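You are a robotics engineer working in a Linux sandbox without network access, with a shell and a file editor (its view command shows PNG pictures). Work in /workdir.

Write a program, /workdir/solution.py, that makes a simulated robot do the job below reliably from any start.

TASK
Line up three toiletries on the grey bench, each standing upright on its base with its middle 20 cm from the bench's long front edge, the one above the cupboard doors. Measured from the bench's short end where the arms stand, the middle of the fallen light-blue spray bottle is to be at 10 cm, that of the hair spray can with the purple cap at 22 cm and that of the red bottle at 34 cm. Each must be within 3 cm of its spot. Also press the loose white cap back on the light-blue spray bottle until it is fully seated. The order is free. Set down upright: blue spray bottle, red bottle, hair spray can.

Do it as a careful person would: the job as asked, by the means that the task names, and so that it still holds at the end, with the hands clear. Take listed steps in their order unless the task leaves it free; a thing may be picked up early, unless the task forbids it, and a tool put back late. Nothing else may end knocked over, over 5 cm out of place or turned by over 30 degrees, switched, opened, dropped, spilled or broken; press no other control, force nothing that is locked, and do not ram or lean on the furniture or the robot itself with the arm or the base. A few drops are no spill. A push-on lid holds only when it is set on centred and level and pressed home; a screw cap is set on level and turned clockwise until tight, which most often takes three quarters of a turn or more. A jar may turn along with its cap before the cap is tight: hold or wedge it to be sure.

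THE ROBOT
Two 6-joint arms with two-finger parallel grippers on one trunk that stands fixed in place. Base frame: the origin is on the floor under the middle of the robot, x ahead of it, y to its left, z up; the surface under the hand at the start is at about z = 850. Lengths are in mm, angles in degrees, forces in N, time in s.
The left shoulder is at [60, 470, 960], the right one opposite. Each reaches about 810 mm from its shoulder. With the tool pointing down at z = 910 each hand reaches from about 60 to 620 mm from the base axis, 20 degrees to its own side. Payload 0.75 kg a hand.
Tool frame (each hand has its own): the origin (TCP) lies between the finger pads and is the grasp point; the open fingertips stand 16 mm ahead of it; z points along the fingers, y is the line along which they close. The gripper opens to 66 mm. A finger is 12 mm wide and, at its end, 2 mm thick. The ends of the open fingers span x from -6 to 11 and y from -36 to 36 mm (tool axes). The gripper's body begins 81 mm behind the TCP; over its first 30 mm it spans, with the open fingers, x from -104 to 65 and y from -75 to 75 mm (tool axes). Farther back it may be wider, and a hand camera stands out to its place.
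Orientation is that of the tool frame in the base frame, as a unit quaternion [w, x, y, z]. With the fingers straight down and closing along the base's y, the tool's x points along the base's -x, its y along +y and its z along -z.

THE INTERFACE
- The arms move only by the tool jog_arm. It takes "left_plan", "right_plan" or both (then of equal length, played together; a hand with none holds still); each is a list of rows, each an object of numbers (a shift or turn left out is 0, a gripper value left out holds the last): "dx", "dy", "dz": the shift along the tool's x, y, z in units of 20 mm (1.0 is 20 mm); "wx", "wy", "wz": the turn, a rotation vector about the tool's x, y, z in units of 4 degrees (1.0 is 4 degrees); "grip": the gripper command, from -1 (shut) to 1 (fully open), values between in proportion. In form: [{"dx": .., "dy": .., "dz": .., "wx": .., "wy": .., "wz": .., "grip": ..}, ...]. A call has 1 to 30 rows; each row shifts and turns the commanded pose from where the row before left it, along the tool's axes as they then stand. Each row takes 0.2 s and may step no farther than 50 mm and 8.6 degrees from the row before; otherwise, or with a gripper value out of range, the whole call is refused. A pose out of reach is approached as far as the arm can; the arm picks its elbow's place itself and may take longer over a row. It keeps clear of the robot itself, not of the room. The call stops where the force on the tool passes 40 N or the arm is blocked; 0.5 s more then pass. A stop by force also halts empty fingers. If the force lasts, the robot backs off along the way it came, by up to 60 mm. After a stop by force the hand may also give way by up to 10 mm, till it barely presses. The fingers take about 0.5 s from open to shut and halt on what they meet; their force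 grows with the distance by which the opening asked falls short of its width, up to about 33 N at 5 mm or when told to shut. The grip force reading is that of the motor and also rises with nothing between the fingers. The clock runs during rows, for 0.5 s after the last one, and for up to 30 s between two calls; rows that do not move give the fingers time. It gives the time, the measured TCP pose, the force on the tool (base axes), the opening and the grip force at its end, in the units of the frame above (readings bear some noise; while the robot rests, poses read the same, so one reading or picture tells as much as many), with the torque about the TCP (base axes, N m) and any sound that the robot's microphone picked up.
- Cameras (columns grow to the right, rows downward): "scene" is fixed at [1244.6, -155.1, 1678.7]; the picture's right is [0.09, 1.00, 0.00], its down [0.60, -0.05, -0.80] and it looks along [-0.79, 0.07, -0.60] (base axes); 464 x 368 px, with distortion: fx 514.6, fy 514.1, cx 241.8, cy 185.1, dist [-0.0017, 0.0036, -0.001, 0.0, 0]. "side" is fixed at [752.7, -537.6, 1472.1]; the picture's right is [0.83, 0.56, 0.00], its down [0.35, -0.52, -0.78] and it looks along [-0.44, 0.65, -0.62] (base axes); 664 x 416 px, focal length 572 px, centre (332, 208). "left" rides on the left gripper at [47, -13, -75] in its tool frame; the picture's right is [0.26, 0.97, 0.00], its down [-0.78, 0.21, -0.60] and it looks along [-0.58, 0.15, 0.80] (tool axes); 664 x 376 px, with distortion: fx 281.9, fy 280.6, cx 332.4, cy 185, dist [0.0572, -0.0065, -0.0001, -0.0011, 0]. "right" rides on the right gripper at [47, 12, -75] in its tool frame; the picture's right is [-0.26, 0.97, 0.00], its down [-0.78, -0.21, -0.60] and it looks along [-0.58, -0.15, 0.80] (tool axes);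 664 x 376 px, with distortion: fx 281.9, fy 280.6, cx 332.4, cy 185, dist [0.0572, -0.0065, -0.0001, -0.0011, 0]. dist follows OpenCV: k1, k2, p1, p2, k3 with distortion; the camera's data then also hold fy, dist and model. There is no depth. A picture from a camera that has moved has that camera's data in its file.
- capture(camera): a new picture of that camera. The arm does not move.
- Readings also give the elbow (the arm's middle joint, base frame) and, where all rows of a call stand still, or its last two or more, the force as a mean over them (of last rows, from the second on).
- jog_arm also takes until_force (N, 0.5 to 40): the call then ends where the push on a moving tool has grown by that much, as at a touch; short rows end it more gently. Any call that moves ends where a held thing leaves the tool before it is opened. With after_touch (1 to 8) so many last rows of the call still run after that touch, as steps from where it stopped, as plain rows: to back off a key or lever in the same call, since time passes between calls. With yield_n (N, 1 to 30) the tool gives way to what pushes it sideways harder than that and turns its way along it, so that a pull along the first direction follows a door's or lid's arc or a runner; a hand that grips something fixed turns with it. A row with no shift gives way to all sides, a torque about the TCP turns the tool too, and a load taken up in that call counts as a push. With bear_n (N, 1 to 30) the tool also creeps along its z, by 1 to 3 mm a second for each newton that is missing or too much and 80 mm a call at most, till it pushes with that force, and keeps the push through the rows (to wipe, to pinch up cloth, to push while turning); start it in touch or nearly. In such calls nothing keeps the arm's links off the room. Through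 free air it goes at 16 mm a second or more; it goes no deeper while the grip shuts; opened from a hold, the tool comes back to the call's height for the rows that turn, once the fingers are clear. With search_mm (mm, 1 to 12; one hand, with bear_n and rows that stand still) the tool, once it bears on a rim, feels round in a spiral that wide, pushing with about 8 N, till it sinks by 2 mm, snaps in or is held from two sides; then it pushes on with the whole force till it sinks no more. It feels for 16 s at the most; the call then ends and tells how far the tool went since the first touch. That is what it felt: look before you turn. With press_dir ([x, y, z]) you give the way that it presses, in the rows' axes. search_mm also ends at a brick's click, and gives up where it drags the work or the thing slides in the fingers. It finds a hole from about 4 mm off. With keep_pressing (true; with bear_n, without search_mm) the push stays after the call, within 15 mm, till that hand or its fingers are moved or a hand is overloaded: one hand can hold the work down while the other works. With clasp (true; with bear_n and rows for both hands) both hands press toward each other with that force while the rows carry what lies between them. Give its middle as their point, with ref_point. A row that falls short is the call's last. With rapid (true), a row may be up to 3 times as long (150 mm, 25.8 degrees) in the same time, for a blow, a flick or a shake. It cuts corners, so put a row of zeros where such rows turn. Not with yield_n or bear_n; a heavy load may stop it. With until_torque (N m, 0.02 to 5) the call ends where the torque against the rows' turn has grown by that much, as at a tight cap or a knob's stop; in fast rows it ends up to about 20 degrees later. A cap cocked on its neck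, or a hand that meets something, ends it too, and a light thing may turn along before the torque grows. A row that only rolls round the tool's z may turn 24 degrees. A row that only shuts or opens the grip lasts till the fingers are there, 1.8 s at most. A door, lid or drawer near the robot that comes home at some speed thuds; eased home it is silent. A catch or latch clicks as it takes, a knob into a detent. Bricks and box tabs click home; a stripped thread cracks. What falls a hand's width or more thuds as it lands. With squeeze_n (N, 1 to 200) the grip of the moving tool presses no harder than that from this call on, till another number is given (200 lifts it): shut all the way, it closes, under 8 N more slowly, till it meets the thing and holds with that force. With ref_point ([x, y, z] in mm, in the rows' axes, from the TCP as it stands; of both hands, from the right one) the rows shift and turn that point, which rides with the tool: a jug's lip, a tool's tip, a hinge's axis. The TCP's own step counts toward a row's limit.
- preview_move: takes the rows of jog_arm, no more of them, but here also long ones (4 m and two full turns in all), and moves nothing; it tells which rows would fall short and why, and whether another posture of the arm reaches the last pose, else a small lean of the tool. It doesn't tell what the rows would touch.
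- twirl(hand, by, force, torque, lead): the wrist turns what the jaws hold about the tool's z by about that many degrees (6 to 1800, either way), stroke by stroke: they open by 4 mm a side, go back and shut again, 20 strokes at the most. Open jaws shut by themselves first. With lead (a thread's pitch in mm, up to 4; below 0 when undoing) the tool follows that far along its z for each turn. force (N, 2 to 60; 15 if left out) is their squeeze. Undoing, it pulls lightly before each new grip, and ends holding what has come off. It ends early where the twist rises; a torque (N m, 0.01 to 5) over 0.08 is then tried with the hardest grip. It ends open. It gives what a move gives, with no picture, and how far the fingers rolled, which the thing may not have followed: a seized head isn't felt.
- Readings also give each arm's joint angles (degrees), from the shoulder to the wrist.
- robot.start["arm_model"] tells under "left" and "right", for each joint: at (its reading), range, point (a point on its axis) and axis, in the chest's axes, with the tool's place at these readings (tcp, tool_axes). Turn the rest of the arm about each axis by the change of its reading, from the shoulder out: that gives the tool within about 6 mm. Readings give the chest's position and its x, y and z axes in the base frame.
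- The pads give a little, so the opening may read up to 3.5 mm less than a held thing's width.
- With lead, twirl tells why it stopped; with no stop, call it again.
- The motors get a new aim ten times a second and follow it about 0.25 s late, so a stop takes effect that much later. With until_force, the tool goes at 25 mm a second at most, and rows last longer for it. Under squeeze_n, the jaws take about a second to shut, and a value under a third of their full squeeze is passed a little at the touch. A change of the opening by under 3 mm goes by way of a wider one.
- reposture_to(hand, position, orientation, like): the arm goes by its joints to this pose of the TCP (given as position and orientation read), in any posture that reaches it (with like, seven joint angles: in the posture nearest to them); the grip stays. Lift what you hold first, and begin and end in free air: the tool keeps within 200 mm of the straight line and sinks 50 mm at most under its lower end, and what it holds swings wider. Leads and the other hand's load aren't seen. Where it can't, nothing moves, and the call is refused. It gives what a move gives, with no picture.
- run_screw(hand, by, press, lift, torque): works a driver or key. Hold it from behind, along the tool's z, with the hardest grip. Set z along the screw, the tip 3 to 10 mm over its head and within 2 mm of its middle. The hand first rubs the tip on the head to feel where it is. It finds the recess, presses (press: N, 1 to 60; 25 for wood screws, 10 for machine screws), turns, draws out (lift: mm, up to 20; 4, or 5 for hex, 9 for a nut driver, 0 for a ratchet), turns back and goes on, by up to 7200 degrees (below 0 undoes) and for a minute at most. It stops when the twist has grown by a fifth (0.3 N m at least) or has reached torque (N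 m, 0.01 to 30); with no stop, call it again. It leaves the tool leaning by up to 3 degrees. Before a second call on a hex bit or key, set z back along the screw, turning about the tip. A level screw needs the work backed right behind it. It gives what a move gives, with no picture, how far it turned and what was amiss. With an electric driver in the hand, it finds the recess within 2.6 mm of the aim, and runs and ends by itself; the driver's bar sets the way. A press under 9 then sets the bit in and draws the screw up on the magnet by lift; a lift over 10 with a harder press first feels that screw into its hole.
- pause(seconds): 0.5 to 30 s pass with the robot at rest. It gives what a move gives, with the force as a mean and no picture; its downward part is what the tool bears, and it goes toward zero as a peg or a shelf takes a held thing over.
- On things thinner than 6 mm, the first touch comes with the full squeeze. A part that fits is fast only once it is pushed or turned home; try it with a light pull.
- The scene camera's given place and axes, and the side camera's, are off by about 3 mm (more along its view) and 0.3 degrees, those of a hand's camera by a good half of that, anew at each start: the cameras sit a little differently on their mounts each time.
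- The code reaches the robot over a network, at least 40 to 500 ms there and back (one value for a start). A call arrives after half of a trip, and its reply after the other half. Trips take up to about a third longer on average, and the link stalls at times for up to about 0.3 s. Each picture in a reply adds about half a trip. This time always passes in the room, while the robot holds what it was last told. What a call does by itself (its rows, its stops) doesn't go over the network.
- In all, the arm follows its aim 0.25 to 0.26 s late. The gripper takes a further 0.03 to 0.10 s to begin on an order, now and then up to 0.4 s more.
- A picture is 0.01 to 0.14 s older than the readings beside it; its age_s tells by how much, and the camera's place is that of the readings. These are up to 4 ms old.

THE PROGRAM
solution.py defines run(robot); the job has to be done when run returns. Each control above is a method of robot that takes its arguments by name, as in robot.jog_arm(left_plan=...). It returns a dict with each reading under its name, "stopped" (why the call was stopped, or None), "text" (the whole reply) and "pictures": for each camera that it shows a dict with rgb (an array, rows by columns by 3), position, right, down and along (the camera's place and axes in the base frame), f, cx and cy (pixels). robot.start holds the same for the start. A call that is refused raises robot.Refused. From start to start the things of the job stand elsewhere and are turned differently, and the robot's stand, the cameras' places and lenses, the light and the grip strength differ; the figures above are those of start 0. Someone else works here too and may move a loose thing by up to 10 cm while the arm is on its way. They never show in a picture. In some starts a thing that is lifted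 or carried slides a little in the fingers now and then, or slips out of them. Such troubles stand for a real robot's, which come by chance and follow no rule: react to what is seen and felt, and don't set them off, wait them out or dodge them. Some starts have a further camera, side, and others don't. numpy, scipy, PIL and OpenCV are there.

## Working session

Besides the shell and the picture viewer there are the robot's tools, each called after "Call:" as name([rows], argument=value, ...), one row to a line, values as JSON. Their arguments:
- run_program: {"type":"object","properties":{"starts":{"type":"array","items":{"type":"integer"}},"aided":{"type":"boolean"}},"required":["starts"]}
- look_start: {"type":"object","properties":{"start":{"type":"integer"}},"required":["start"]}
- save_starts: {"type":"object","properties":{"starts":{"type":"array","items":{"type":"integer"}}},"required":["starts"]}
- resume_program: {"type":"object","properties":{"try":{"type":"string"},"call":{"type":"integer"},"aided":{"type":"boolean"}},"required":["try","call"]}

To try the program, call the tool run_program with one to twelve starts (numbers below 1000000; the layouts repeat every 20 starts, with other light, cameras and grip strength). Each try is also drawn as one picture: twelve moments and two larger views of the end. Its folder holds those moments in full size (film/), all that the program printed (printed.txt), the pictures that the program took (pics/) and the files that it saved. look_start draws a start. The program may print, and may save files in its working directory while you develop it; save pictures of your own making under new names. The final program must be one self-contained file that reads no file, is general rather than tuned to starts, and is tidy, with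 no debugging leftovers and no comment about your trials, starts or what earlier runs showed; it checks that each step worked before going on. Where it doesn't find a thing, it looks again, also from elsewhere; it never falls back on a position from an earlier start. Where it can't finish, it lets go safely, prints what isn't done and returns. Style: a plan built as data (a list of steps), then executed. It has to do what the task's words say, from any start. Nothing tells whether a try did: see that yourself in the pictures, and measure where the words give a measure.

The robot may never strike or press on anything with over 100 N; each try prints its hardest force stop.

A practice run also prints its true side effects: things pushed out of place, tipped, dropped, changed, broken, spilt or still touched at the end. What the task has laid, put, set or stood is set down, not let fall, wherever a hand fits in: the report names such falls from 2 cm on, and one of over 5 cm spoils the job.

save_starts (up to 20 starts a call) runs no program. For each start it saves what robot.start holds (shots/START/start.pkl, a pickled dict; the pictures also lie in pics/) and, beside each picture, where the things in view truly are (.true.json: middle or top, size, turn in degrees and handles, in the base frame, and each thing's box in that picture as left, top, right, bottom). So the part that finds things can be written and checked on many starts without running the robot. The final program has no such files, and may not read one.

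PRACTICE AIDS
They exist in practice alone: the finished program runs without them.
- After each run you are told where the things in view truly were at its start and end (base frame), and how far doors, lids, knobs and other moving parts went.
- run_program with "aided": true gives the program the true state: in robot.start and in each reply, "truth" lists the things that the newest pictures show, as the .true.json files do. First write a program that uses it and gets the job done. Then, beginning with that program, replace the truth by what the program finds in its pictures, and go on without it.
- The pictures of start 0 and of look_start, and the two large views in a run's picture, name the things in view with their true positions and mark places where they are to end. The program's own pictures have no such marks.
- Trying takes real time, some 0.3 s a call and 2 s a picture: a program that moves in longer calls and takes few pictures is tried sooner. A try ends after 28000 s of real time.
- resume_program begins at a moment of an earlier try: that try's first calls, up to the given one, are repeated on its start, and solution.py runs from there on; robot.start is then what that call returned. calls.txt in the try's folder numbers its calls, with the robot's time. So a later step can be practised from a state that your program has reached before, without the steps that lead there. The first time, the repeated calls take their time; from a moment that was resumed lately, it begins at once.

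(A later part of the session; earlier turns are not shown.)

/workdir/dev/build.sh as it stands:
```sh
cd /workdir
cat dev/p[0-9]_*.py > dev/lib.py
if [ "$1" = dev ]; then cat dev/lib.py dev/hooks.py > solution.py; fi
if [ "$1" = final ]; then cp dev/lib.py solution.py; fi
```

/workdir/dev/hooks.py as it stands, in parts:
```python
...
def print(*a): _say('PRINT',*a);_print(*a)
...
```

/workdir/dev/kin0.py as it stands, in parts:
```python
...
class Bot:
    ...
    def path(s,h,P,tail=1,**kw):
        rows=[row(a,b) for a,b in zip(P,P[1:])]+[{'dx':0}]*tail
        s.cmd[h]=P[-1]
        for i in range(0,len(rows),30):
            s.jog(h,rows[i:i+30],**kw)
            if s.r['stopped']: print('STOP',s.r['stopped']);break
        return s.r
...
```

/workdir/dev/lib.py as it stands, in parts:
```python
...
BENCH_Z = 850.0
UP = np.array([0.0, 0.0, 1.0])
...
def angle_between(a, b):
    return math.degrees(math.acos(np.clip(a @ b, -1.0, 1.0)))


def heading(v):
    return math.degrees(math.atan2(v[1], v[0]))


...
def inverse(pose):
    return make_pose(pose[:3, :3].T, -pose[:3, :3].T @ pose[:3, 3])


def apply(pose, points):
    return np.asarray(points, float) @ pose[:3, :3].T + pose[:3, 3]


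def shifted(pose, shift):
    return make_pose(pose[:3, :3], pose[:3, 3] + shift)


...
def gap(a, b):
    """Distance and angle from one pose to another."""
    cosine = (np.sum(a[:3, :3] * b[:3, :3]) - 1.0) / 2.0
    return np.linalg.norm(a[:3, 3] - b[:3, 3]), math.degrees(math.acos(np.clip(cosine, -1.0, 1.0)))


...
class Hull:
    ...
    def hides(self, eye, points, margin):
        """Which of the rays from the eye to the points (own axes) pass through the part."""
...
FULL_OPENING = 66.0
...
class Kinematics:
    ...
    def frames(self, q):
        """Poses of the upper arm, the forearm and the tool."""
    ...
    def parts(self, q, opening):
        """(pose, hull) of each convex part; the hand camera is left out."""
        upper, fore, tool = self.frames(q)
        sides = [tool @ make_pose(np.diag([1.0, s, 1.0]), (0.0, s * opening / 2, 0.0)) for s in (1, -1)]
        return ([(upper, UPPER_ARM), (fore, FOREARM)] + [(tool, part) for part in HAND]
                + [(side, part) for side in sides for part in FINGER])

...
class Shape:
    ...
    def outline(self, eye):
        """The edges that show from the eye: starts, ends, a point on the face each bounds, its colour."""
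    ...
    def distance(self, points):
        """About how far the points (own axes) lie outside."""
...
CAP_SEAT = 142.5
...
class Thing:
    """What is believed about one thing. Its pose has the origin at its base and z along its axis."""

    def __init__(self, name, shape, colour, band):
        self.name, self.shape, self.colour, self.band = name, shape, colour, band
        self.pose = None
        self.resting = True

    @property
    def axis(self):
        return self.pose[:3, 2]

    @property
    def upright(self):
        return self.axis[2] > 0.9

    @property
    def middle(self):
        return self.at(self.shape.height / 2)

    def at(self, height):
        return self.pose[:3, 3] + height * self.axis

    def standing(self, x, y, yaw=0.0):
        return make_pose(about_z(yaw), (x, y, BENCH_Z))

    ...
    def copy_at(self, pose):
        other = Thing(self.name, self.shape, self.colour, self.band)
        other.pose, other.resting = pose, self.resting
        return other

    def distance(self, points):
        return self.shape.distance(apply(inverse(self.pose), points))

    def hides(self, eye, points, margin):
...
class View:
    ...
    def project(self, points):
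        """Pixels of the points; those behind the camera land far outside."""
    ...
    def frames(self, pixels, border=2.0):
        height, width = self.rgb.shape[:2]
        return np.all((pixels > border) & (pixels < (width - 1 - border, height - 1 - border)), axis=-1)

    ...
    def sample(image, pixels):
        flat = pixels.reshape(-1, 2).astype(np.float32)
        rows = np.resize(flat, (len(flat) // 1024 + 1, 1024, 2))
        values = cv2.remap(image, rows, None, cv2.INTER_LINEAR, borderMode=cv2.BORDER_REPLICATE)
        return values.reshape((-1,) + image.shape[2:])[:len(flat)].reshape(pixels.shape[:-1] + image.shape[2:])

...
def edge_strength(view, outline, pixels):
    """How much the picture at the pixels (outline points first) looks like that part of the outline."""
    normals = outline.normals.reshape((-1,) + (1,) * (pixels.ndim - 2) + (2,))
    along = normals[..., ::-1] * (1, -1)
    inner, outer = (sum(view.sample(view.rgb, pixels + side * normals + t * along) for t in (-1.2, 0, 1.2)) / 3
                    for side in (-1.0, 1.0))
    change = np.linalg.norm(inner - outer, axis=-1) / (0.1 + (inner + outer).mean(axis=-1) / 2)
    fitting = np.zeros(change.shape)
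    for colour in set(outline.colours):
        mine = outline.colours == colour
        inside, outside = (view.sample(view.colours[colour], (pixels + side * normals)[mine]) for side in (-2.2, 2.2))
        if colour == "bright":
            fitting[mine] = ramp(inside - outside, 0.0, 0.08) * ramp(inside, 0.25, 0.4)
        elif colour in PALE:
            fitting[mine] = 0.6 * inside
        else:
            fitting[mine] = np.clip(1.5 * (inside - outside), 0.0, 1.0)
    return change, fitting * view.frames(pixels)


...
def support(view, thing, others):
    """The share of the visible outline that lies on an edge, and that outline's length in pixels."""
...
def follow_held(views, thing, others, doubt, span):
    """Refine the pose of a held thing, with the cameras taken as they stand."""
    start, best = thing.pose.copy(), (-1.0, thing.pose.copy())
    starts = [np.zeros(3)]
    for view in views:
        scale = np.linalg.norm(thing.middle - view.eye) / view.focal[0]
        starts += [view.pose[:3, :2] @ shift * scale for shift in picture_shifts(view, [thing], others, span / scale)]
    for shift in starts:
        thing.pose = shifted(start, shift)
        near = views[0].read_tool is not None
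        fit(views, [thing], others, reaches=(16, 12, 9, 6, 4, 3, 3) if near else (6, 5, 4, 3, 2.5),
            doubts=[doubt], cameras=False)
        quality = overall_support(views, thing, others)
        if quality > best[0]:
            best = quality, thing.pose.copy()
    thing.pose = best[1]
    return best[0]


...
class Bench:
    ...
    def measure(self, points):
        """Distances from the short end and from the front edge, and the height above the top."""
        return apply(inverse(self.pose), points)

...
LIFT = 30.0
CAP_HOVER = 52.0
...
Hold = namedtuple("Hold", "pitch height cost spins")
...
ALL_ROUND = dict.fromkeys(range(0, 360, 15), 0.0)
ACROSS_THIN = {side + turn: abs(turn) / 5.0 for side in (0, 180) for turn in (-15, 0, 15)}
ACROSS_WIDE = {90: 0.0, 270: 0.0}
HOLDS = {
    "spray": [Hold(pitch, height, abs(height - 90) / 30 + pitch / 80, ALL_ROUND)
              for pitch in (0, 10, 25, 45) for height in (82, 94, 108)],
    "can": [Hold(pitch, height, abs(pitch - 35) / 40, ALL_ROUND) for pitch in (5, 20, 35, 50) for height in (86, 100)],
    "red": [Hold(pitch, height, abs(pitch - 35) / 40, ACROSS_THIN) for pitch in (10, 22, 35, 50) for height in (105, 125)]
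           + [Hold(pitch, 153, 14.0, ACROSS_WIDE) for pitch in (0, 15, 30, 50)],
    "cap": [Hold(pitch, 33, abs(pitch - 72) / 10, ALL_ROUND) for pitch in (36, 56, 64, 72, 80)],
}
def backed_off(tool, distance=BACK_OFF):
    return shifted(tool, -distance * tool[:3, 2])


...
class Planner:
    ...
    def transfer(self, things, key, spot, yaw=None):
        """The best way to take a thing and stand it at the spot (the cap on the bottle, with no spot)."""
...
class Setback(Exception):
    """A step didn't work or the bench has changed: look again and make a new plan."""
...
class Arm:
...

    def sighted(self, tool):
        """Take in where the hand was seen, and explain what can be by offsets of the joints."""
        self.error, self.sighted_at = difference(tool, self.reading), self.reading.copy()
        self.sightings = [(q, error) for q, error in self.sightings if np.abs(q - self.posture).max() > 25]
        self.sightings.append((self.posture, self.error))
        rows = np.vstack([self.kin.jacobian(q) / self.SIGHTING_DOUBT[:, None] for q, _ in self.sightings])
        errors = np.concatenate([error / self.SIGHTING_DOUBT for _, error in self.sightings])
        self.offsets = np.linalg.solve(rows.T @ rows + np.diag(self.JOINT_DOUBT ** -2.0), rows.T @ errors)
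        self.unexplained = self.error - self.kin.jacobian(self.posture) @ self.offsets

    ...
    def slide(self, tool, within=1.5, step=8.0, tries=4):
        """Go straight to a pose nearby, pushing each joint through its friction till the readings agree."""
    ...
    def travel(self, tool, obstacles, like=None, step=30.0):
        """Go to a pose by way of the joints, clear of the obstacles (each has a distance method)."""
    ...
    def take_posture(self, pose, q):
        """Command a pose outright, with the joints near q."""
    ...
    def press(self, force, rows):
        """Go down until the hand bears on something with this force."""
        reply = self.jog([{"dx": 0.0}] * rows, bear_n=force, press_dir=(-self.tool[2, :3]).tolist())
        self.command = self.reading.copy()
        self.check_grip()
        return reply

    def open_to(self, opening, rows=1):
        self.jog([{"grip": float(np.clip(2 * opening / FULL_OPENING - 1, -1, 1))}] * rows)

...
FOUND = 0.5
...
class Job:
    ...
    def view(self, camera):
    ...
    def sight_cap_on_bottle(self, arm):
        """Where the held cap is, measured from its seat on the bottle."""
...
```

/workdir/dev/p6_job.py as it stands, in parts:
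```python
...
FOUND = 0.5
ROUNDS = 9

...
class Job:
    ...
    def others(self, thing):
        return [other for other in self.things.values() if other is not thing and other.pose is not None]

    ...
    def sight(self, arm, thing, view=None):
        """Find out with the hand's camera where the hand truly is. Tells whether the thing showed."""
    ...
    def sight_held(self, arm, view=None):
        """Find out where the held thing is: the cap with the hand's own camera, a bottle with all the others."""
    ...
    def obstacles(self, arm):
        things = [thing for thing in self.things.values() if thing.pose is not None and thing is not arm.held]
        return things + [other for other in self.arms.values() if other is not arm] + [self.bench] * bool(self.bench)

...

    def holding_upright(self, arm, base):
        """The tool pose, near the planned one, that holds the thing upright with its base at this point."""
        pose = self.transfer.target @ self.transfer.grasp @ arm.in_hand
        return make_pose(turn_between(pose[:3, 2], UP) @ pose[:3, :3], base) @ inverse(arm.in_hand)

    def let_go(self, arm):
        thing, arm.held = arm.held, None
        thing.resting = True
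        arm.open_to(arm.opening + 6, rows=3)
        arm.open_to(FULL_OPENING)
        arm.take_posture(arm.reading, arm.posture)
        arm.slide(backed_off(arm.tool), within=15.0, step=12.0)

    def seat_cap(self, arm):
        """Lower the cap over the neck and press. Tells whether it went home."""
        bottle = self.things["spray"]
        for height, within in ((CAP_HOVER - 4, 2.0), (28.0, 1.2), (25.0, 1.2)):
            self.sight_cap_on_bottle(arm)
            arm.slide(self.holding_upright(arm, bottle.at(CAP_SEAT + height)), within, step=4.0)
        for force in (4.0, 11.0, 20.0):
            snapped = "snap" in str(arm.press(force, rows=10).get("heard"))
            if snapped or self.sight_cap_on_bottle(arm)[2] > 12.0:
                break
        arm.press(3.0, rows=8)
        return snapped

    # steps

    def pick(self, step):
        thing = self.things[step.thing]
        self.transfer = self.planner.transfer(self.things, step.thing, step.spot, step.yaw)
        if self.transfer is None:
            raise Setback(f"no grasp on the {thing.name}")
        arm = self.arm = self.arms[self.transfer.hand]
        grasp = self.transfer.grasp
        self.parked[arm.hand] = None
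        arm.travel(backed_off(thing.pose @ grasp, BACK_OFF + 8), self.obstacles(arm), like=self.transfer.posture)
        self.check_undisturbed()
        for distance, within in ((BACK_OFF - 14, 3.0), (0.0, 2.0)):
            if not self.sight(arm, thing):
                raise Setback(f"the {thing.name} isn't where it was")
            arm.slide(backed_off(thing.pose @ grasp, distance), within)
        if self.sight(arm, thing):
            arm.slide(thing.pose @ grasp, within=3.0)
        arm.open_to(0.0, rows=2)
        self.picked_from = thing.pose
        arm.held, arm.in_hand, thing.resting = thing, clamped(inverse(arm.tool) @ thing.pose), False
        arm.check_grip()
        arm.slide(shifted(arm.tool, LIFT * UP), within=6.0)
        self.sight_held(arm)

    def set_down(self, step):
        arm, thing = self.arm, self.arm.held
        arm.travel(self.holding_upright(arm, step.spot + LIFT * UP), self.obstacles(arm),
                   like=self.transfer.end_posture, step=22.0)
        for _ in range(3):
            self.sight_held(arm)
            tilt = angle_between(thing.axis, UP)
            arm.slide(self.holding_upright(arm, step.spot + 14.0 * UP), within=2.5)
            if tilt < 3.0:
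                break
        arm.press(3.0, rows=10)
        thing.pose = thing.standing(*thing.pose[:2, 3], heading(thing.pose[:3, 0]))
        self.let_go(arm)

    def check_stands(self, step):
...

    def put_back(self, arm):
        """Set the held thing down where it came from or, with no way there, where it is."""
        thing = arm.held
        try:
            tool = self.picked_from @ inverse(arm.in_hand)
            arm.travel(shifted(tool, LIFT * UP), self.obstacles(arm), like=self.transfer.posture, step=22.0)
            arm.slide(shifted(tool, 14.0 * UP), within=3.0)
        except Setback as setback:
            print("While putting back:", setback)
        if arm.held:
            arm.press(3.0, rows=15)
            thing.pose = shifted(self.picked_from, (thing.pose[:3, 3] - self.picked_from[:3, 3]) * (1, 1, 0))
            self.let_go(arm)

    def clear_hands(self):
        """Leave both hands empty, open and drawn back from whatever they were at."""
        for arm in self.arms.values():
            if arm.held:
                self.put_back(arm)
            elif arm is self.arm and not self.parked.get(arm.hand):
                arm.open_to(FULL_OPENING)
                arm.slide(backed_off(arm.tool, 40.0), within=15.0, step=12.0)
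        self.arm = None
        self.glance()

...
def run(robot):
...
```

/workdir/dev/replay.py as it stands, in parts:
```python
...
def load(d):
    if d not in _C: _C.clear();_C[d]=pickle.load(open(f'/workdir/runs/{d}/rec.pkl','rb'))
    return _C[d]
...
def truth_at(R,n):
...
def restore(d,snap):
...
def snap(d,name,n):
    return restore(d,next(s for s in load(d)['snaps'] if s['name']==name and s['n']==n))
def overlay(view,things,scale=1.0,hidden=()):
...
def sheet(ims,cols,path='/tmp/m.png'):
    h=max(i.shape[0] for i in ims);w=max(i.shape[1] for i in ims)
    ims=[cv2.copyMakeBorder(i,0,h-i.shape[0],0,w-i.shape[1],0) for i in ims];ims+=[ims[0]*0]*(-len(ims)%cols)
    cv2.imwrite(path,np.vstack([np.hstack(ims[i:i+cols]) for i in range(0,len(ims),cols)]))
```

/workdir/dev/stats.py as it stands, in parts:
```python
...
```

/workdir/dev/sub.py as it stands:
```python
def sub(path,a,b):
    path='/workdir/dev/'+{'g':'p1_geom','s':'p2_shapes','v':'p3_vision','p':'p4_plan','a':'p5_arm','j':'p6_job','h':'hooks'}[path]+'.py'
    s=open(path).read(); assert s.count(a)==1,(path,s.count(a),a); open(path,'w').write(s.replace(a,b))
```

View /tmp/m.png

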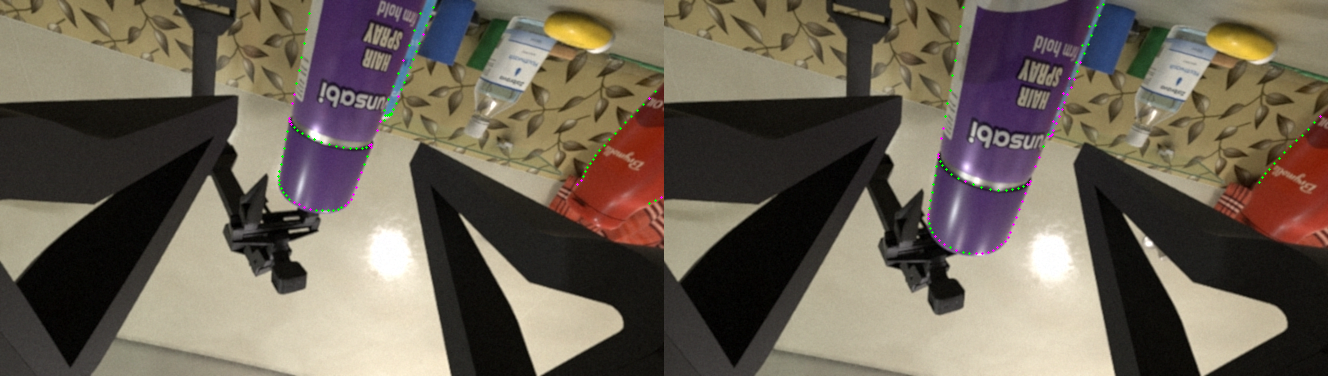

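```bash
cd /workdir && export OMP_NUM_THREADS=1 && sed -n 16,26p runs/007_start8/log.txt | cut -c1-170; sed -n 139,150p runs/006_start3/log.txt | cut -c1-170; cat > /tmp/t.py <<'E'
sys_=__import__('sys');sys_.path.insert(0,'/workdir/dev')
from replay import *
ims=[]
for d,n in (('007_start8',21),('007_start8',25),('006_start3',163),('006_start3',167)):
    job,(arm,*_)=snap(d,'sight_held',n)
    for c in ('side','right'):
        v=job.view(c);im=overlay(v,[arm.held],2.0);p=(v.project(arm.held.middle)*2).astype(int)
        x,y=np.clip(p[0]-160,0,im.shape[1]-320),np.clip(p[1]-200,0,im.shape[0]-400)
        ims.append(im[y:y+400,x:x+320])
    print(truth_at(load(d),n+3)['can'],arm.held.at(77))
sheet(ims,4)
E
python3 /tmp/t.py
```

```text
    slide 21 +1 miss [-0.3 -0.1 0. -0.6 0.3 3.2]
  sight_held 21 | can [-7.3 -0.4 30.2] ax[-0. 1. 57.]/[0. 0. 57.] t0 err [-1.2 -0.8 -1.9 -9.9 -10.8 6.2] inhand [86.8 0. 59.5] ax [-47. 0. -32.8]
  transfer left cost 0.0 pitch 35 h 100
> set_down ('can', array([367.3, 69.8, 850. ]), None) call 24
    travel 25 +1 miss [-0.6 -0.2 0.3 -0.4 -1.6 1.9] 0.1s q [69. 19. 96. -62. 62. 101.]
  sight_held 25 | can [-5. -1.2 31.9] ax[-0. 1. 57.]/[0. -1. 57.] t1 err [-1.1 -0.6 -2. -9. -11. 5.2] inhand [86.8 0. 59.5] ax [-47. 0. -32.8]
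    slide 29 +4 miss [-1.2 -1.6 -0.3 1.8 -0.2 16. ]
  call 33 jog {'bear_n': 3.0} pos [377.3 81.1 980.3] F [0. 6.8 6.3] open 46.9 27.1 
  call 36 rep {} pos [375. 82.2 969.7] F [0.2 0. 3.6] open 65.9 0.0 
    slide 37 +1 miss [0.6 0.2 0.2 -0.3 1.4 -5.5]
> check_stands ('can', array([367.3, 69.8, 850. ]), None) call 37
    slide 163 +1 miss [0.3 0.2 0.4 1.5 0.7 -2.4]
  sight_held 163 | can [1.6 -2.4 -0.2] ax[2. -0. 57.]/[3. 0. 57.] t2 err [2.8 -0.7 -4.9 -26. -9.3 -6.2] inhand [99.5 -1.1 8.5] ax [-57. 1.7 -5.3]
  transfer left cost 1.3 pitch 5 h 100
> set_down ('can', array([493.5, -124.6, 850. ]), None) call 166
    travel 167 +1 miss [-0.2 -0.1 0.1 2.7 -1.7 5.3] 0.1s q [45. 52. 57. -63. -30. 58.]
  sight_held 167 | can [2.2 -6.4 34.3] ax[-0. 0. 57.]/[0. -3. 57.] t3 err [1.9 -1.7 -3.7 -24.5 -17.1 -3.5] inhand [99.5 -1.1 8.5] ax [-57. 1.7 -5.3]
    slide 171 +4 miss [-1.8 -1.1 -0.2 0.6 -0.6 20.7]
  call 175 jog {'bear_n': 3.0} pos [517.5 -109.3 988. ] F [-3.1 6.4 7.9] open 43.9 25.4 
  call 178 rep {} pos [511.7 -112.6 963.3] F [0.9 -0.9 4. ] open 66.0 0.0 
    slide 179 +1 miss [0.6 0.8 -0.7 -0.4 -0.2 -12.7]
> check_stands ('can', array([493.5, -124.6, 850. ]), None) call 179
    travel 180 +1 miss [0.9 0.6 -0. -1.2 1.4 -3.4] 0.2s q [43. -4. 78. 6. 102. -21.]
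{'c': array([378.,  -1., 930.]), 'axis': array([0., 0., 1.]), 'yaw': 69.0, 'tilt': 0, 'h': 77.0} [370.7  -1.4 960.2]
{'c': array([372.,  69., 927.]), 'axis': array([ 0., -0.,  1.]), 'yaw': 64.0, 'tilt': 1, 'h': 77.0} [367.   67.8 958.9]
{'c': array([369.,  44., 956.]), 'axis': array([0., 0., 1.]), 'yaw': -119.0, 'tilt': 2, 'h': 77.0} [369.4  42.1 954.7]
{'c': array([ 494., -120.,  928.]), 'axis': array([ 0., -0.,  1.]), 'yaw': -95.0, 'tilt': 3, 'h': 77.0} [ 496.2 -126.4  962.3]
```

View /tmp/m.png

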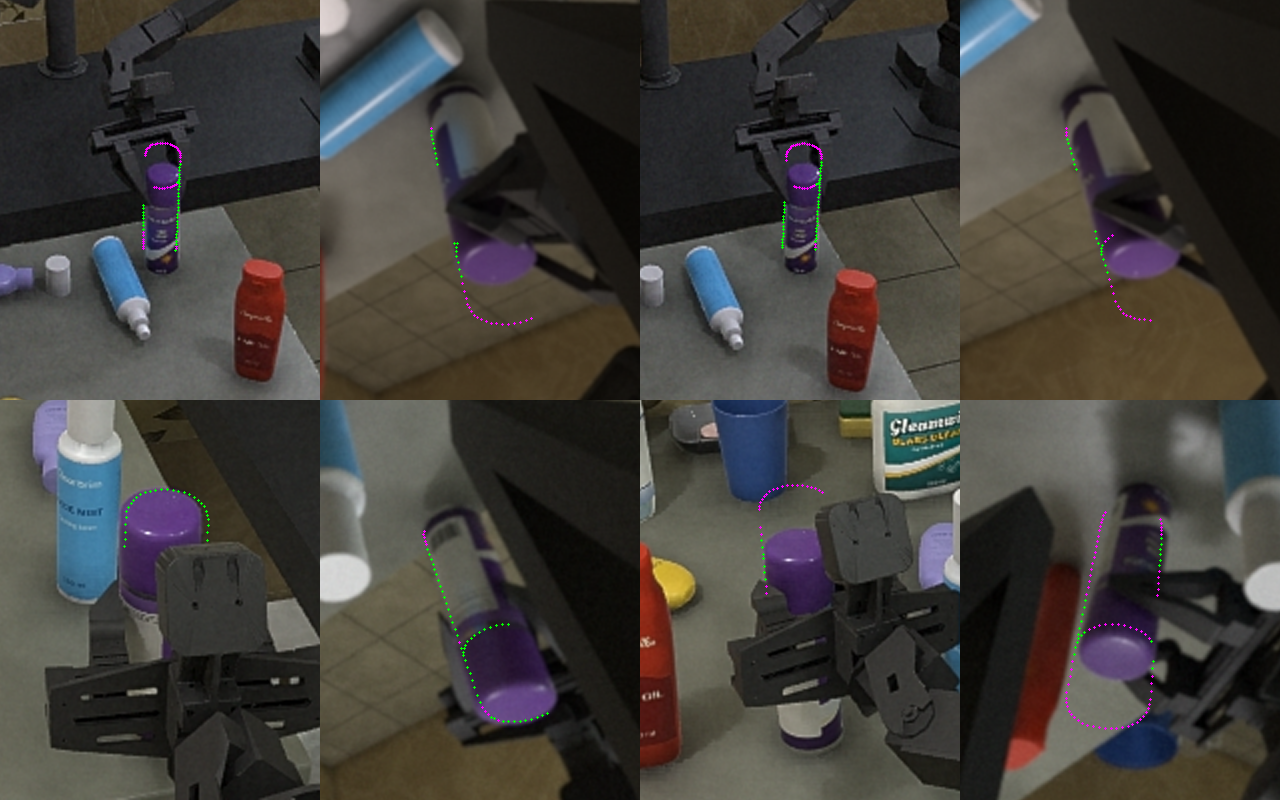

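```bash
cd /workdir && export OMP_NUM_THREADS=1 && cat > dev/t_slide.py <<'E'
from replay import *
import glob
for d in sorted(sum((glob.glob(f'/workdir/runs/{p}*') for p in sys.argv[1:]),[])):
    d=d.split('/')[-1];R=load(d);out='';last=None
    for s in R['snaps']:
        if s['name']!='sight_held': 
            if s['name'] in('find_things','glance'): last=None
            continue
        job,(arm,*_)=restore(d,s);k=s['held'][arm.hand];n=s['n']
        while n<len(R['log']) and R['log'][n][0]=='capture': n+=1
        T=truth_at(R,n)[k];c=apply(inverse(arm.reading),T['c']);ax=None if T['axis'] is None else T['axis']@arm.reading[:3,:3]
        a=arm.in_hand[:3,2];e=(apply(inverse(arm.tool),T['c'])-apply(arm.in_hand,(0,0,T['h'])))@a
        if abs(e)>(3.5 if k=='cap' else 7): out+=' %s@%d:%.0f'%(k,s['n'],e)
    if out: print(d,out)
E
cd dev; python3 t_slide.py 006 007; cd ..; sed -n '/> pick (.red/,/> check_st/p' runs/007_start10/log.txt | grep -v "slide\|travel" | cut -c1-200
```

```text
006_start3  can@167:-34
006_start4  cap@52:-6
006_start5  cap@51:-4
006_start6  can@97:-8
007_start10  red@18:-25 red@22:-7 cap@48:-5 can@144:-20
007_start17  cap@48:-7
007_start7  can@168:-9
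007_start8  can@21:-30 can@25:-32 red@53:-15
007_start9  can@19:-23
> pick ('red', array([609. , -117.2, 850. ]), None) call 8
  check_undisturbed 9 
  sight 11 | red [-1.8 2. -0.5] yaw-2 err [2.3 1.3 -1.3 1.9 2.3 2.1] 
  sight 13 | red [-2.1 1.9 -0.5] yaw-3 err [2.3 1.1 -1.2 1.7 2.8 2.1] 
  sight 15 | red [-1.7 2.6 -0.5] yaw-2 err [2.8 1.2 -1.3 1.2 2.3 2.4] 
  call 17 jog {} pos [523.7 27.1 974.1] F [-14.7 -16.7 0.8] open 33.8 33.9 
  sight_held 18 | red [-1.8 1.8 0.8] ax[2. -2. 57.]/[2. -2. 57.] t3 yaw-6 err [2.9 1.2 -1.3 1. 2.4 2.4] inhand [121.3 7.5 89.7] ax [-46.5 -2.8 -33.4]
  transfer right cost 6.4 pitch 35 h 125
> set_down ('red', array([609. , -117.2, 850. ]), None) call 21
  sight_held 22 | red [-2.2 1.3 0. ] ax[1. 0. 57.]/[1. 0. 57.] t1 yaw-2 err [3.1 0.2 -1.4 -0.3 4.1 1.5] inhand [127.6 4.7 93.6] ax [-46.9 -3.1 -32.8]
  call 27 jog {'bear_n': 3.0} pos [604.8 -120.5 1007. ] F [15.7 13.5 4.8] open 31.0 33.2 
  call 30 rep {} pos [604.6 -120.9 1002.3] F [0.1 0.1 5. ] open 65.9 0.0 
> check_stands ('red', array([609. , -117.2, 850. ]), None) call 31
```

Call:
save_starts(starts=[20,21,22,23,24,25,26,27,28,29,30,31,32,33,34,35,36,37,38,39])

```text
shots/20: start.pkl, pics/000_scene.true.json, pics/000_right.true.json, pics/000_left.true.json, pics/000_side.true.json
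shots/21: start.pkl, pics/000_scene.true.json, pics/000_right.true.json, pics/000_left.true.json, pics/000_side.true.json
shots/22: start.pkl, pics/000_scene.true.json, pics/000_right.true.json, pics/000_left.true.json, pics/000_side.true.json
start 23: the simulator could not run this start; take another
shots/24: start.pkl, pics/000_scene.true.json, pics/000_right.true.json, pics/000_left.true.json, pics/000_side.true.json
shots/25: start.pkl, pics/000_scene.true.json, pics/000_right.true.json, pics/000_left.true.json, pics/000_side.true.json
shots/26: start.pkl, pics/000_scene.true.json, pics/000_right.true.json, pics/000_left.true.json, pics/000_side.true.json
shots/27: start.pkl, pics/000_scene.true.json, pics/000_right.true.json, pics/000_left.true.json, pics/000_side.true.json
shots/28: start.pkl, pics/000_scene.true.json, pics/000_right.true.json, pics/000_left.true.json, pics/000_side.true.json
shots/29: start.pkl, pics/000_scene.true.json, pics/000_right.true.json, pics/000_left.true.json, pics/000_side.true.json
shots/30: start.pkl, pics/000_scene.true.json, pics/000_right.true.json, pics/000_left.true.json, pics/000_side.true.json
shots/31: start.pkl, pics/000_scene.true.json, pics/000_right.true.json, pics/000_left.true.json, pics/000_side.true.json
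shots/32: start.pkl, pics/000_scene.true.json, pics/000_right.true.json, pics/000_left.true.json, pics/000_side.true.json
shots/33: start.pkl, pics/000_scene.true.json, pics/000_right.true.json, pics/000_left.true.json, pics/000_side.true.json
shots/34: start.pkl, pics/000_scene.true.json, pics/000_right.true.json, pics/000_left.true.json, pics/000_side.true.json
shots/35: start.pkl, pics/000_scene.true.json, pics/000_right.true.json, pics/000_left.true.json, pics/000_side.true.json
shots/36: start.pkl, pics/000_scene.true.json, pics/000_right.true.json, pics/000_left.true.json, pics/000_side.true.json
start 37: the simulator could not run this start; take another
shots/38: start.pkl, pics/000_scene.true.json, pics/000_right.true.json, pics/000_left.true.json, pics/000_side.true.json
shots/39: start.pkl, pics/000_scene.true.json, pics/000_right.true.json, pics/000_left.true.json, pics/000_side.true.json
```

```bash
cd /workdir && export OMP_NUM_THREADS=1
cd dev && python3 - <<'E'
from sub import sub
sub('v','''    fitting = np.zeros(change.shape)
    for colour in set(outline.colours):
        mine = outline.colours == colour
        inside, outside = (view.sample(view.colours[colour], (pixels + side * normals)[mine]) for side in (-2.2, 2.2))
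''','''    fitting = np.zeros(change.shape)
    sheen = np.clip(3.0 * view.focal[0] / np.linalg.norm(outline.points - view.eye, axis=1), 2.2, 9.0)
    for colour in set(outline.colours):
        mine = outline.colours == colour
        inside, outside, deeper = (view.sample(view.colours[colour], (pixels + side * normals)[mine])
                                   for side in (-2.2, 2.2, -sheen.reshape(normals.shape[:-1] + (1,))))
''')
sub('v','''np.clip(1.5 * (inside - outside), 0.0, 1.0)''','''np.clip(1.5 * (np.maximum(inside, 0.4 * deeper) - outside), 0.0, 1.0)''')
sub('v','''    """Refine the pose of a held thing, with the cameras taken as they stand."""
    start, best = thing.pose.copy(), (-1.0, thing.pose.copy())
    starts = [np.zeros(3)]
''','''    """Refine the pose of a held thing, which may have slid in the fingers; the cameras are taken as they stand."""
    start, best = thing.pose.copy(), (-1.0, thing.pose.copy())
    starts = [-share * thing.shape.height * thing.axis for share in (0.0, 0.07, 0.14, 0.21)]
''')
sub('p','''    "spray": [Hold(pitch, height, abs(height - 90) / 30 + pitch / 80, ALL_ROUND)
              for pitch in (0, 10, 25, 45) for height in (82, 94, 108)],
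    "can": [Hold(pitch, height, abs(pitch - 35) / 40, ALL_ROUND) for pitch in (5, 20, 35, 50) for height in (86, 100)],
    "red": [Hold(pitch, height, abs(pitch - 35) / 40, ACROSS_THIN) for pitch in (10, 22, 35, 50) for height in (105, 125)]
           + [Hold(pitch, 153, 14.0, ACROSS_WIDE) for pitch in (0, 15, 30, 50)],
''','''    "spray": [Hold(pitch, height, cost + pitch / 80, ALL_ROUND)
              for pitch in (0, 10, 25, 45) for height, cost in ((82, 0.0), (94, 0.0), (108, 2.5))],
    "can": [Hold(pitch, height, cost + abs(pitch - 35) / 40, ALL_ROUND)
            for pitch in (5, 20, 35, 50) for height, cost in ((86, 0.0), (100, 1.5))],
    "red": [Hold(pitch, height, cost + abs(pitch - 35) / 40, ACROSS_THIN)
            for pitch in (10, 22, 35, 50) for height, cost in ((96, 0.0), (110, 1.0), (125, 4.0))]
           + [Hold(pitch, 153, 22.0, ACROSS_WIDE) for pitch in (0, 15, 30, 50)],
''')
sub('a','''    def sighted(self, tool):''','''    @property
    def grip_height(self):
        """How far from its base the held thing is gripped."""
        return -self.in_hand[:3, 3] @ self.in_hand[:3, 2]

    def sighted(self, tool):''')
sub('j','''        arm.slide(shifted(arm.tool, LIFT * UP), within=6.0)
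        self.sight_held(arm)
''','''        arm.slide(shifted(arm.tool, LIFT * UP), within=6.0)
        self.sight_held(arm)
        if arm.grip_height > grasp[2, 3] + 14.0:
            raise Setback(f"the {thing.name} has slid in the fingers")
''')
sub('j','''        arm, thing = self.arm, self.arm.held
        arm.travel(self.holding_upright(arm, step.spot + LIFT * UP), self.obstacles(arm),
                   like=self.transfer.end_posture, step=22.0)
        for _ in range(3):
            self.sight_held(arm)
            tilt = angle_between(thing.axis, UP)
            arm.slide(self.holding_upright(arm, step.spot + 14.0 * UP), within=2.5)
            if tilt < 3.0:
                break
        arm.press(3.0, rows=10)
        thing.pose = thing.standing(*thing.pose[:2, 3], heading(thing.pose[:3, 0]))
        self.let_go(arm)
''','''        self.arm.travel(self.holding_upright(self.arm, step.spot + LIFT * UP), self.obstacles(self.arm),
                        like=self.transfer.end_posture, step=22.0)
        self.stand(self.arm, step.spot)
''')
sub('j','''        """The tool pose, near the planned one, that holds the thing upright with its base at this point."""
        pose = self.transfer.target @ self.transfer.grasp @ arm.in_hand
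''','''        """The tool pose, near the given or the planned one, that holds the thing upright with its base at this point."""
        pose = (self.transfer.target @ self.transfer.grasp if near is None else near) @ arm.in_hand
''')
sub('j','def holding_upright(self, arm, base):','def holding_upright(self, arm, base, near=None):')
sub('j','''        arm.open_to(arm.opening + 6, rows=3)
        arm.open_to(FULL_OPENING)
        arm.take_posture(arm.reading, arm.posture)
        arm.slide(backed_off(arm.tool), within=15.0, step=12.0)
''','''        arm.take_posture(arm.reading, arm.posture)
        arm.open_to(arm.opening + 6, rows=3)
        arm.open_to(FULL_OPENING)
        arm.slide(backed_off(arm.tool), within=15.0, step=12.0)

    def stand(self, arm, spot):
        """From just over the spot: make the held thing plumb, lower it till the bench bears it, and let go."""
        thing = arm.held
        for _ in range(3):
            self.sight_held(arm)
            tilt, height = angle_between(thing.axis, UP), thing.at(0.0)[2] - BENCH_Z
            arm.slide(self.holding_upright(arm, spot + np.clip(height, 3.0, 14.0) * UP, arm.tool), within=2.5)
            if tilt < 3.0:
                break
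        arm.press(3.0, rows=10)
        thing.pose = thing.standing(*thing.pose[:2, 3], heading(thing.pose[:3, 0]))
        self.let_go(arm)
''')
s=open('p6_job.py').read()
a=s.index('    def put_back');b=s.index('    def clear_hands')
s=s[:a]+'''    def put_back(self, arm):
        """Set the held thing down: where it is if the bench is free there, else where it came from."""
        thing = arm.held
        below = np.append(thing.pose[:2, 3], BENCH_Z)
        free = all(other.distance(below + 20.0 * UP[None])[0] > thing.shape.radius + 8.0 for other in self.others(thing))
        try:
            if not (thing.upright and free and min(self.bench.measure(below)[:2]) > 25.0):
                tool = self.picked_from @ inverse(arm.in_hand)
                arm.travel(shifted(tool, LIFT * UP), self.obstacles(arm), like=self.transfer.posture, step=22.0)
            if thing.upright:
                self.stand(arm, np.append(thing.pose[:2, 3], BENCH_Z))
        except Setback as setback:
            print("While putting back:", setback)
        if arm.held:
            arm.press(3.0, rows=20)
            self.let_go(arm)

'''+s[b:]
s=s.replace('ROUNDS = 9','ROUNDS = 15')
open('p6_job.py','w').write(s)
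E
cd .. && bash dev/build.sh dev && cat > dev/t_vis.py <<'E'
# replays all sight / sight_held calls of runs with the present code
from replay import *
import glob
for d in sorted(sum((glob.glob(f'/workdir/runs/{p}') for p in sys.argv[1:]),[])):
    d=d.split('/')[-1];R=load(d);out='';sh=[];E=[]
    for s in R['snaps']:
        if s['name'] not in('sight_held','sight'): continue
        job,(arm,*a)=restore(d,s);k=s['held'][arm.hand];n=s['n']
        while n<len(R['log']) and R['log'][n][0]=='capture': n+=1
        if s['name']=='sight_held':
            T=truth_at(R,n)[k];job.sight_held(arm);e=arm.held.at(T['h'])-T['c'];E.append(np.abs(e).max())
            ax=0 if T['axis'] is None else angle_between(T['axis'],arm.held.axis)
            if np.abs(e).max()>6 or ax>3.5: out+=' %s@%d:%s %.0f'%(k,s['n'],e.round(),ax)
        else:
            old=lib.support;got=[]
            def sp(*x): got.append(old(*x));return got[-1]
            lib.support=sp;before=arm.tool;ok=job.sight(arm,a[0]);lib.support=old
            if got[-1][0]<(0.3 if arm.held else 0.5): out+=' [%s%s@%d %.2f]'%(s['args'][1],'+' if arm.held else '',s['n'],got[-1][0])
    print(d,'%.1f'%np.mean(E),out,flush=True)
E
cd dev; (python3 t_vis.py '006*' '007_start?' > /tmp/a.txt 2>&1 & python3 t_vis.py '007_start1?' > /tmp/b.txt 2>&1; wait); cat /tmp/a.txt /tmp/b.txt | cut -c1-260
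```

```text
006_start13 1.4  [can@109 0.46]
006_start2 1.2  [spray+@125 0.26] [spray+@164 0.25] [spray+@209 0.23] [can@273 0.21]
006_start3 5.5  cap@129:[ 7. -1. -0.] 0 [can@160 0.33] can@167:[ 2. -6. 34.] 3
006_start4 1.5  [can@111 0.39] [spray+@156 0.29]
006_start5 2.1  [red@16 0.44] [can@153 0.26]
006_start6 2.3  [spray@72 0.15] [can@149 0.45]
007_start7 3.4  [spray+@138 0.24] [can@155 0.46] [can@157 0.46] [can@161 0.19]
007_start8 4.2  [can@18 0.47] can@21:[-6.  3.  0.] 1 [red@49 0.44] [can@138 0.37] can@142:[-6.  2.  1.] 2
007_start9 2.2  [can@16 0.42] [can@117 0.27]
007_start10 2.5  [can@141 0.47]
007_start11 1.5  [can@86 0.41] [can@152 0.35]
007_start12 2.8  [can@145 0.23]
007_start14 3.7  [can@149 0.36]
007_start15 1.4  [red@15 0.48] [can@144 0.36]
007_start16 1.8  [can@50 0.45] [can@110 0.36]
007_start17 1.8  [can@175 0.39]
007_start18 2.4  [can@152 0.43]
007_start19 2.1  [can@162 0.36]
```

```bash
cd /workdir && export OMP_NUM_THREADS=1 && cat > /tmp/t.py <<'E'
sys_=__import__('sys');sys_.path.insert(0,'/workdir/dev')
from replay import *
d,n='006_start3',167
job,(arm,*_)=snap(d,'sight_held',n)
V=[job.view(c) for c in('scene','side','right')];T=truth_at(load(d),n+3)['can']
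t=arm.held.copy_at(arm.held.pose.copy());q=follow_held(V,t,job.others(arm.held),np.array([5,5,7,8,8,8.0]),14.0)
print(q,t.at(77)-T['c'],[np.round(support(v,t,job.others(arm.held)),2) for v in V])
ims=[]
for v in V:
    im=overlay(v,[t],3.0,job.others(arm.held));p=(v.project(t.middle)*3).astype(int)
    x,y=np.clip(p[0]-200,0,im.shape[1]-400),np.clip(p[1]-280,0,im.shape[0]-560);ims.append(im[y:y+560,x:x+400])
sheet(ims,3)
E
python3 /tmp/t.py
```

```text
0.4916849270949633 [ 1.5 -1.3 -0.6] [array([  0.4, 266.4]), array([ 0.6, 24.6]), array([  0.6, 219.7])]
```

View /tmp/m.png

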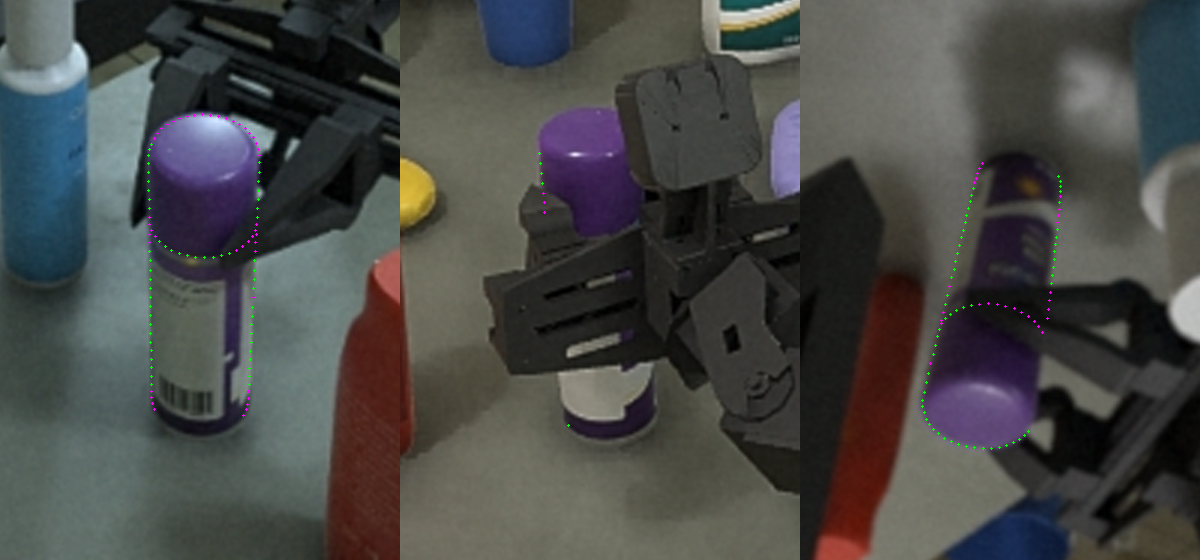

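```bash
cd /workdir/dev && export OMP_NUM_THREADS=1 && python3 - <<'E'
from sub import sub
sub('g','''    def parts(self, q, opening):
        """(pose, hull) of each convex part; the hand camera is left out."""
        upper, fore, tool = self.frames(q)
''','''    def parts(self, q, tool, opening):
        """(pose, hull) of each convex part; the hand camera is left out."""
        upper, fore, _ = self.frames(q)
''')
sub('v','''        for_robot = apply(self.given @ inverse(self.pose), points)
        for pose, hull in self.robot_parts:
            local = inverse(pose)
            margin = 1.5 if self.read_tool is not None and gap(pose, self.read_tool)[0] < 40 else 6.0
            clear &= ~hull.hides(apply(local, self.given[:3, 3]), apply(local, for_robot), margin)
''','''        for_robot = apply(self.expected @ inverse(self.pose), points)
        for pose, hull in self.robot_parts:
            local = inverse(pose)
            margin = 1.5 if gap(pose, self.expected)[0] < 120 else 5.0
            clear &= ~hull.hides(apply(local, self.expected[:3, 3]), apply(local, for_robot), margin)
''')
sub('j','''        parts = [part for arm in self.arms.values() for part in arm.kin.parts(arm.posture, arm.opening)]
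''','''        parts = [part for arm in self.arms.values()
                 for part in arm.kin.parts(arm.posture + arm.offsets, arm.tool, arm.opening)]
''')
sub('j',''' 8.0) + 0.1
''',''' 8.0)
''')
sub('j','''        if quality > FOUND:
            arm.in_hand''','''        if quality > 0.35:
            arm.in_hand''')
sub('j','''        """Where the held cap is, measured from its seat on the bottle."""
        view, bottle = self.view(arm.hand), self.things["spray"]
        self.sight_held(arm, view)
        if not self.sight(arm, bottle, view):
            raise Setback(f"the {bottle.name} isn't where it was")
        arm.held.pose = arm.tool @ arm.in_hand
        return arm.held.at(0.0) - bottle.at(CAP_SEAT)
''','''        """Sight the held cap and the bottle under it in one picture. Tells whether the bottle showed."""
        view = self.view(arm.hand)
        self.sight_held(arm, view)
        showed = self.sight(arm, self.things["spray"], view)
        arm.held.pose = arm.tool @ arm.in_hand
        return showed
''')
sub('j','''        bottle = self.things["spray"]
        for height, within in ((CAP_HOVER - 4, 2.0), (28.0, 1.2), (25.0, 1.2)):
            self.sight_cap_on_bottle(arm)
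            arm.slide(self.holding_upright(arm, bottle.at(CAP_SEAT + height)), within, step=4.0)
        for force in (4.0, 11.0, 20.0):
            snapped = "snap" in str(arm.press(force, rows=10).get("heard"))
            if snapped or self.sight_cap_on_bottle(arm)[2] > 12.0:
                break
''','''        cap, bottle = arm.held, self.things["spray"]
        if not self.sight_cap_on_bottle(arm):
            raise Setback(f"the {bottle.name} isn't where it was")
        for height, within in ((CAP_HOVER - 4, 2.0), (28.0, 1.2), (25.0, 1.2)):
            arm.slide(self.holding_upright(arm, bottle.at(CAP_SEAT + height)), within, step=4.0)
            self.sight_cap_on_bottle(arm)
        for force in (4.0, 12.0, 20.0):
            snapped = "snap" in str(arm.press(force, rows=12).get("heard"))
            self.sight_cap_on_bottle(arm)
            if snapped or cap.at(0.0)[2] > bottle.at(CAP_SEAT)[2] + 15.0:
                break
''')
E
cd ..; bash dev/build.sh dev; cat > dev/t_first.py <<'E'
from replay import *
import glob
for d in sorted(sum((glob.glob(f'/workdir/runs/{p}') for p in sys.argv[1:]),[])):
    d=d.split('/')[-1];S=load(d)['snaps'];out=''
    for p,s,t in zip(S,S[1:],S[2:]):
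        if s['name']=='sight' and p['name']=='check_undisturbed':
            h=s['args'][0];e=t['arms'][h]['error']-s['arms'][h]['error']
            out+=' %s%s %.0f/%.0f(%.0f)'%(h[0],s['args'][1][0:2],np.linalg.norm(e[:3]),np.linalg.norm(e[3:]),np.linalg.norm(t['arms'][h]['error'][3:]))
    print(d[4:],out)
E
cd dev; python3 t_first.py '006*' '007*'
```

```text
start13  rre 1/8(11) rca 1/4(3) rsp 2/6(4) rca 1/5(15) lsp 0/4(4) rca 1/3(6)
start2  rre 2/5(6) rca 0/3(6) rsp 0/4(4) rca 1/2(6) rca 0/2(6) rca 0/2(6) rca 0/1(6) lca 1/4(15)
start3  rre 1/8(10) rca 2/3(3) rsp 1/4(8) rca 1/4(5) lca 1/5(28)
start4  lre 1/6(7) rca 1/4(4) rsp 1/3(6) lca 0/3(11) rca 1/3(8) rca 0/2(7) rca 0/3(8)
start5  rre 2/10(27) rca 1/3(9) rsp 1/4(6) rca 1/2(13) lca 2/12(23)
start6  rre 3/6(7) rca 1/2(1) rsp 0/0(3) lca 0/1(6) rsp 1/3(2) rca 0/4(5) lsp 0/5(6) rca 1/1(2) rca 0/2(3)
start10  rre 2/4(4) rca 1/4(2) rsp 2/4(4) rca 0/2(0) lca 1/13(18)
start11  rsp 0/9(6) rca 1/8(10) lca 1/3(3) rre 1/4(7) lca 1/5(10)
start12  rre 1/5(4) rca 0/4(8) rsp 1/1(7) rca 0/4(5) lca 1/4(14)
start14  lre 1/5(7) rca 1/4(9) rsp 0/4(8) rca 1/3(8) lca 2/8(13)
start15  rre 2/9(8) rca 0/6(6) rsp 1/6(6) rca 1/5(6) rca 2/8(13)
start16  lre 2/5(6) lca 0/3(5) rsp 1/2(5) lca 1/3(6) rca 1/5(7)
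start17  rre 1/5(10) rca 1/6(9) rsp 1/4(7) rsp 0/3(7) rca 0/3(10) lca 1/7(12)
start18  rre 2/4(15) rca 0/4(2) rsp 1/3(5) rca 0/2(6) lca 1/1(4)
start19  rre 1/5(5) rca 1/3(4) rsp 2/3(6) rca 0/2(3) lca 1/2(6) lca 1/2(7)
start7  rre 2/9(16) rca 1/4(8) rsp 1/2(9) rca 1/2(9) lca 2/25(26)
start8  lca 0/6(16) rre 2/5(25) rsp 2/3(4) rsp 1/3(4) lca 1/8(7) rca 1/4(11)
start9  lca 1/4(6) rre 1/2(9) rsp 0/2(3) lca 0/5(14) rca 1/1(2)
```

```bash
cd /workdir; export OMP_NUM_THREADS=1; grep "errs" runs/007_start7/log.txt | sed 's/.*left/left/' | cut -c1-70; sed -n '/> pick (.can/,/> set_down/p' runs/007_start7/log.txt | cut -c1-150; cat > /tmp/t.py <<'E'
sys_=__import__('sys');sys_.path.insert(0,'/workdir/dev')
from replay import *
d='007_start7';S=load(d)['snaps']
ims=[]
i=max(i for i,s in enumerate(S) if s['name']=='find_things' and s['n']<150)
job,_=restore(d,S[i+1]);job.robot.n=S[i]['n']-1;v=job.view('left');ims.append(overlay(v,list(job.things.values())))
job,_=snap(d,'sight',157);job.robot.n=155;job.arms['left'].posture=snap(d,'sight',155)[0].arms['left'].posture
job,(arm,th)=snap(d,'sight',155);v=job.view('left');ims.append(overlay(v,list(job.things.values())))
sheet(ims,2)
E
python3 /tmp/t.py
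```

```text
left': array([-4.1, 2. , 0.9, -13.9, -2.8, 7.8])} bench (array([267.4,
left': array([-4.1, 1.9, 0.9, -13.9, -2.8, 7.9])} bench (array([267.4,
left': array([-4.1, 1.9, 0.9, -14. , -2.6, 8. ])} bench (array([267.4,
left': array([-4.2, 1.9, 0.9, -14. , -2.7, 8.1])} bench (array([267.4,
left': array([-4.2, 1.9, 0.9, -14. , -2.6, 8.4])} bench (array([267.4,
left': array([-4.1, 2. , 0.9, -14. , -2.6, 8.4])} bench (array([267.4,
left': array([-4.3, 2. , 0.9, -13.3, -1.8, 5.1])} bench (array([267.4,
> pick ('can', array([487.4, -120.5, 850. ]), None) call 151
    travel 152 +2 miss [-0.4 -0.7 -0.1 -0.6 -2.1 6.2] 0.2s q [25. 27. 113. -86. -77. 39.]
  check_undisturbed 153 
  sight 155 | can [-4.2 -2.6 0.4] err [-3.9 1.1 2.1 12.6 21. 8.6] 
    slide 157 +1 miss [-0.1 0.7 -0.1 1.3 -0.8 0.2]
  sight 157 | can [-1.5 -4.5 0.5] err [-3. 1.8 1.6 11.3 22.4 5.6] 
    slide 159 +3 miss [-0.2 -0.1 0. 0. -1.2 2.5]
  sight 161 RET False | can [-1.5 -4.5 0.5] err [-2.9 2. 1.5 12.4 22.7 5.9] 
  call 163 jog {} pos [352.3 19. 946.3] F [4.2 -4.2 2. ] open 40.3 32.9 
    slide 164 +1 miss [0.2 0.2 -0.4 -1.3 0.3 -0.9]
  sight_held 164 | can [-5.2 1.2 0.9] ax[3. -1. 57.]/[1. 0. 57.] t1 err [-3. 2.2 1.3 11.3 22.8 5.9] inhand [100.4 -5.8 2.4] ax [-57.1 2.4 -4.6]
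  transfer left cost 1.0 pitch 5 h 100
> set_down ('can', array([487.4, -120.5, 850. ]), None) call 167
```

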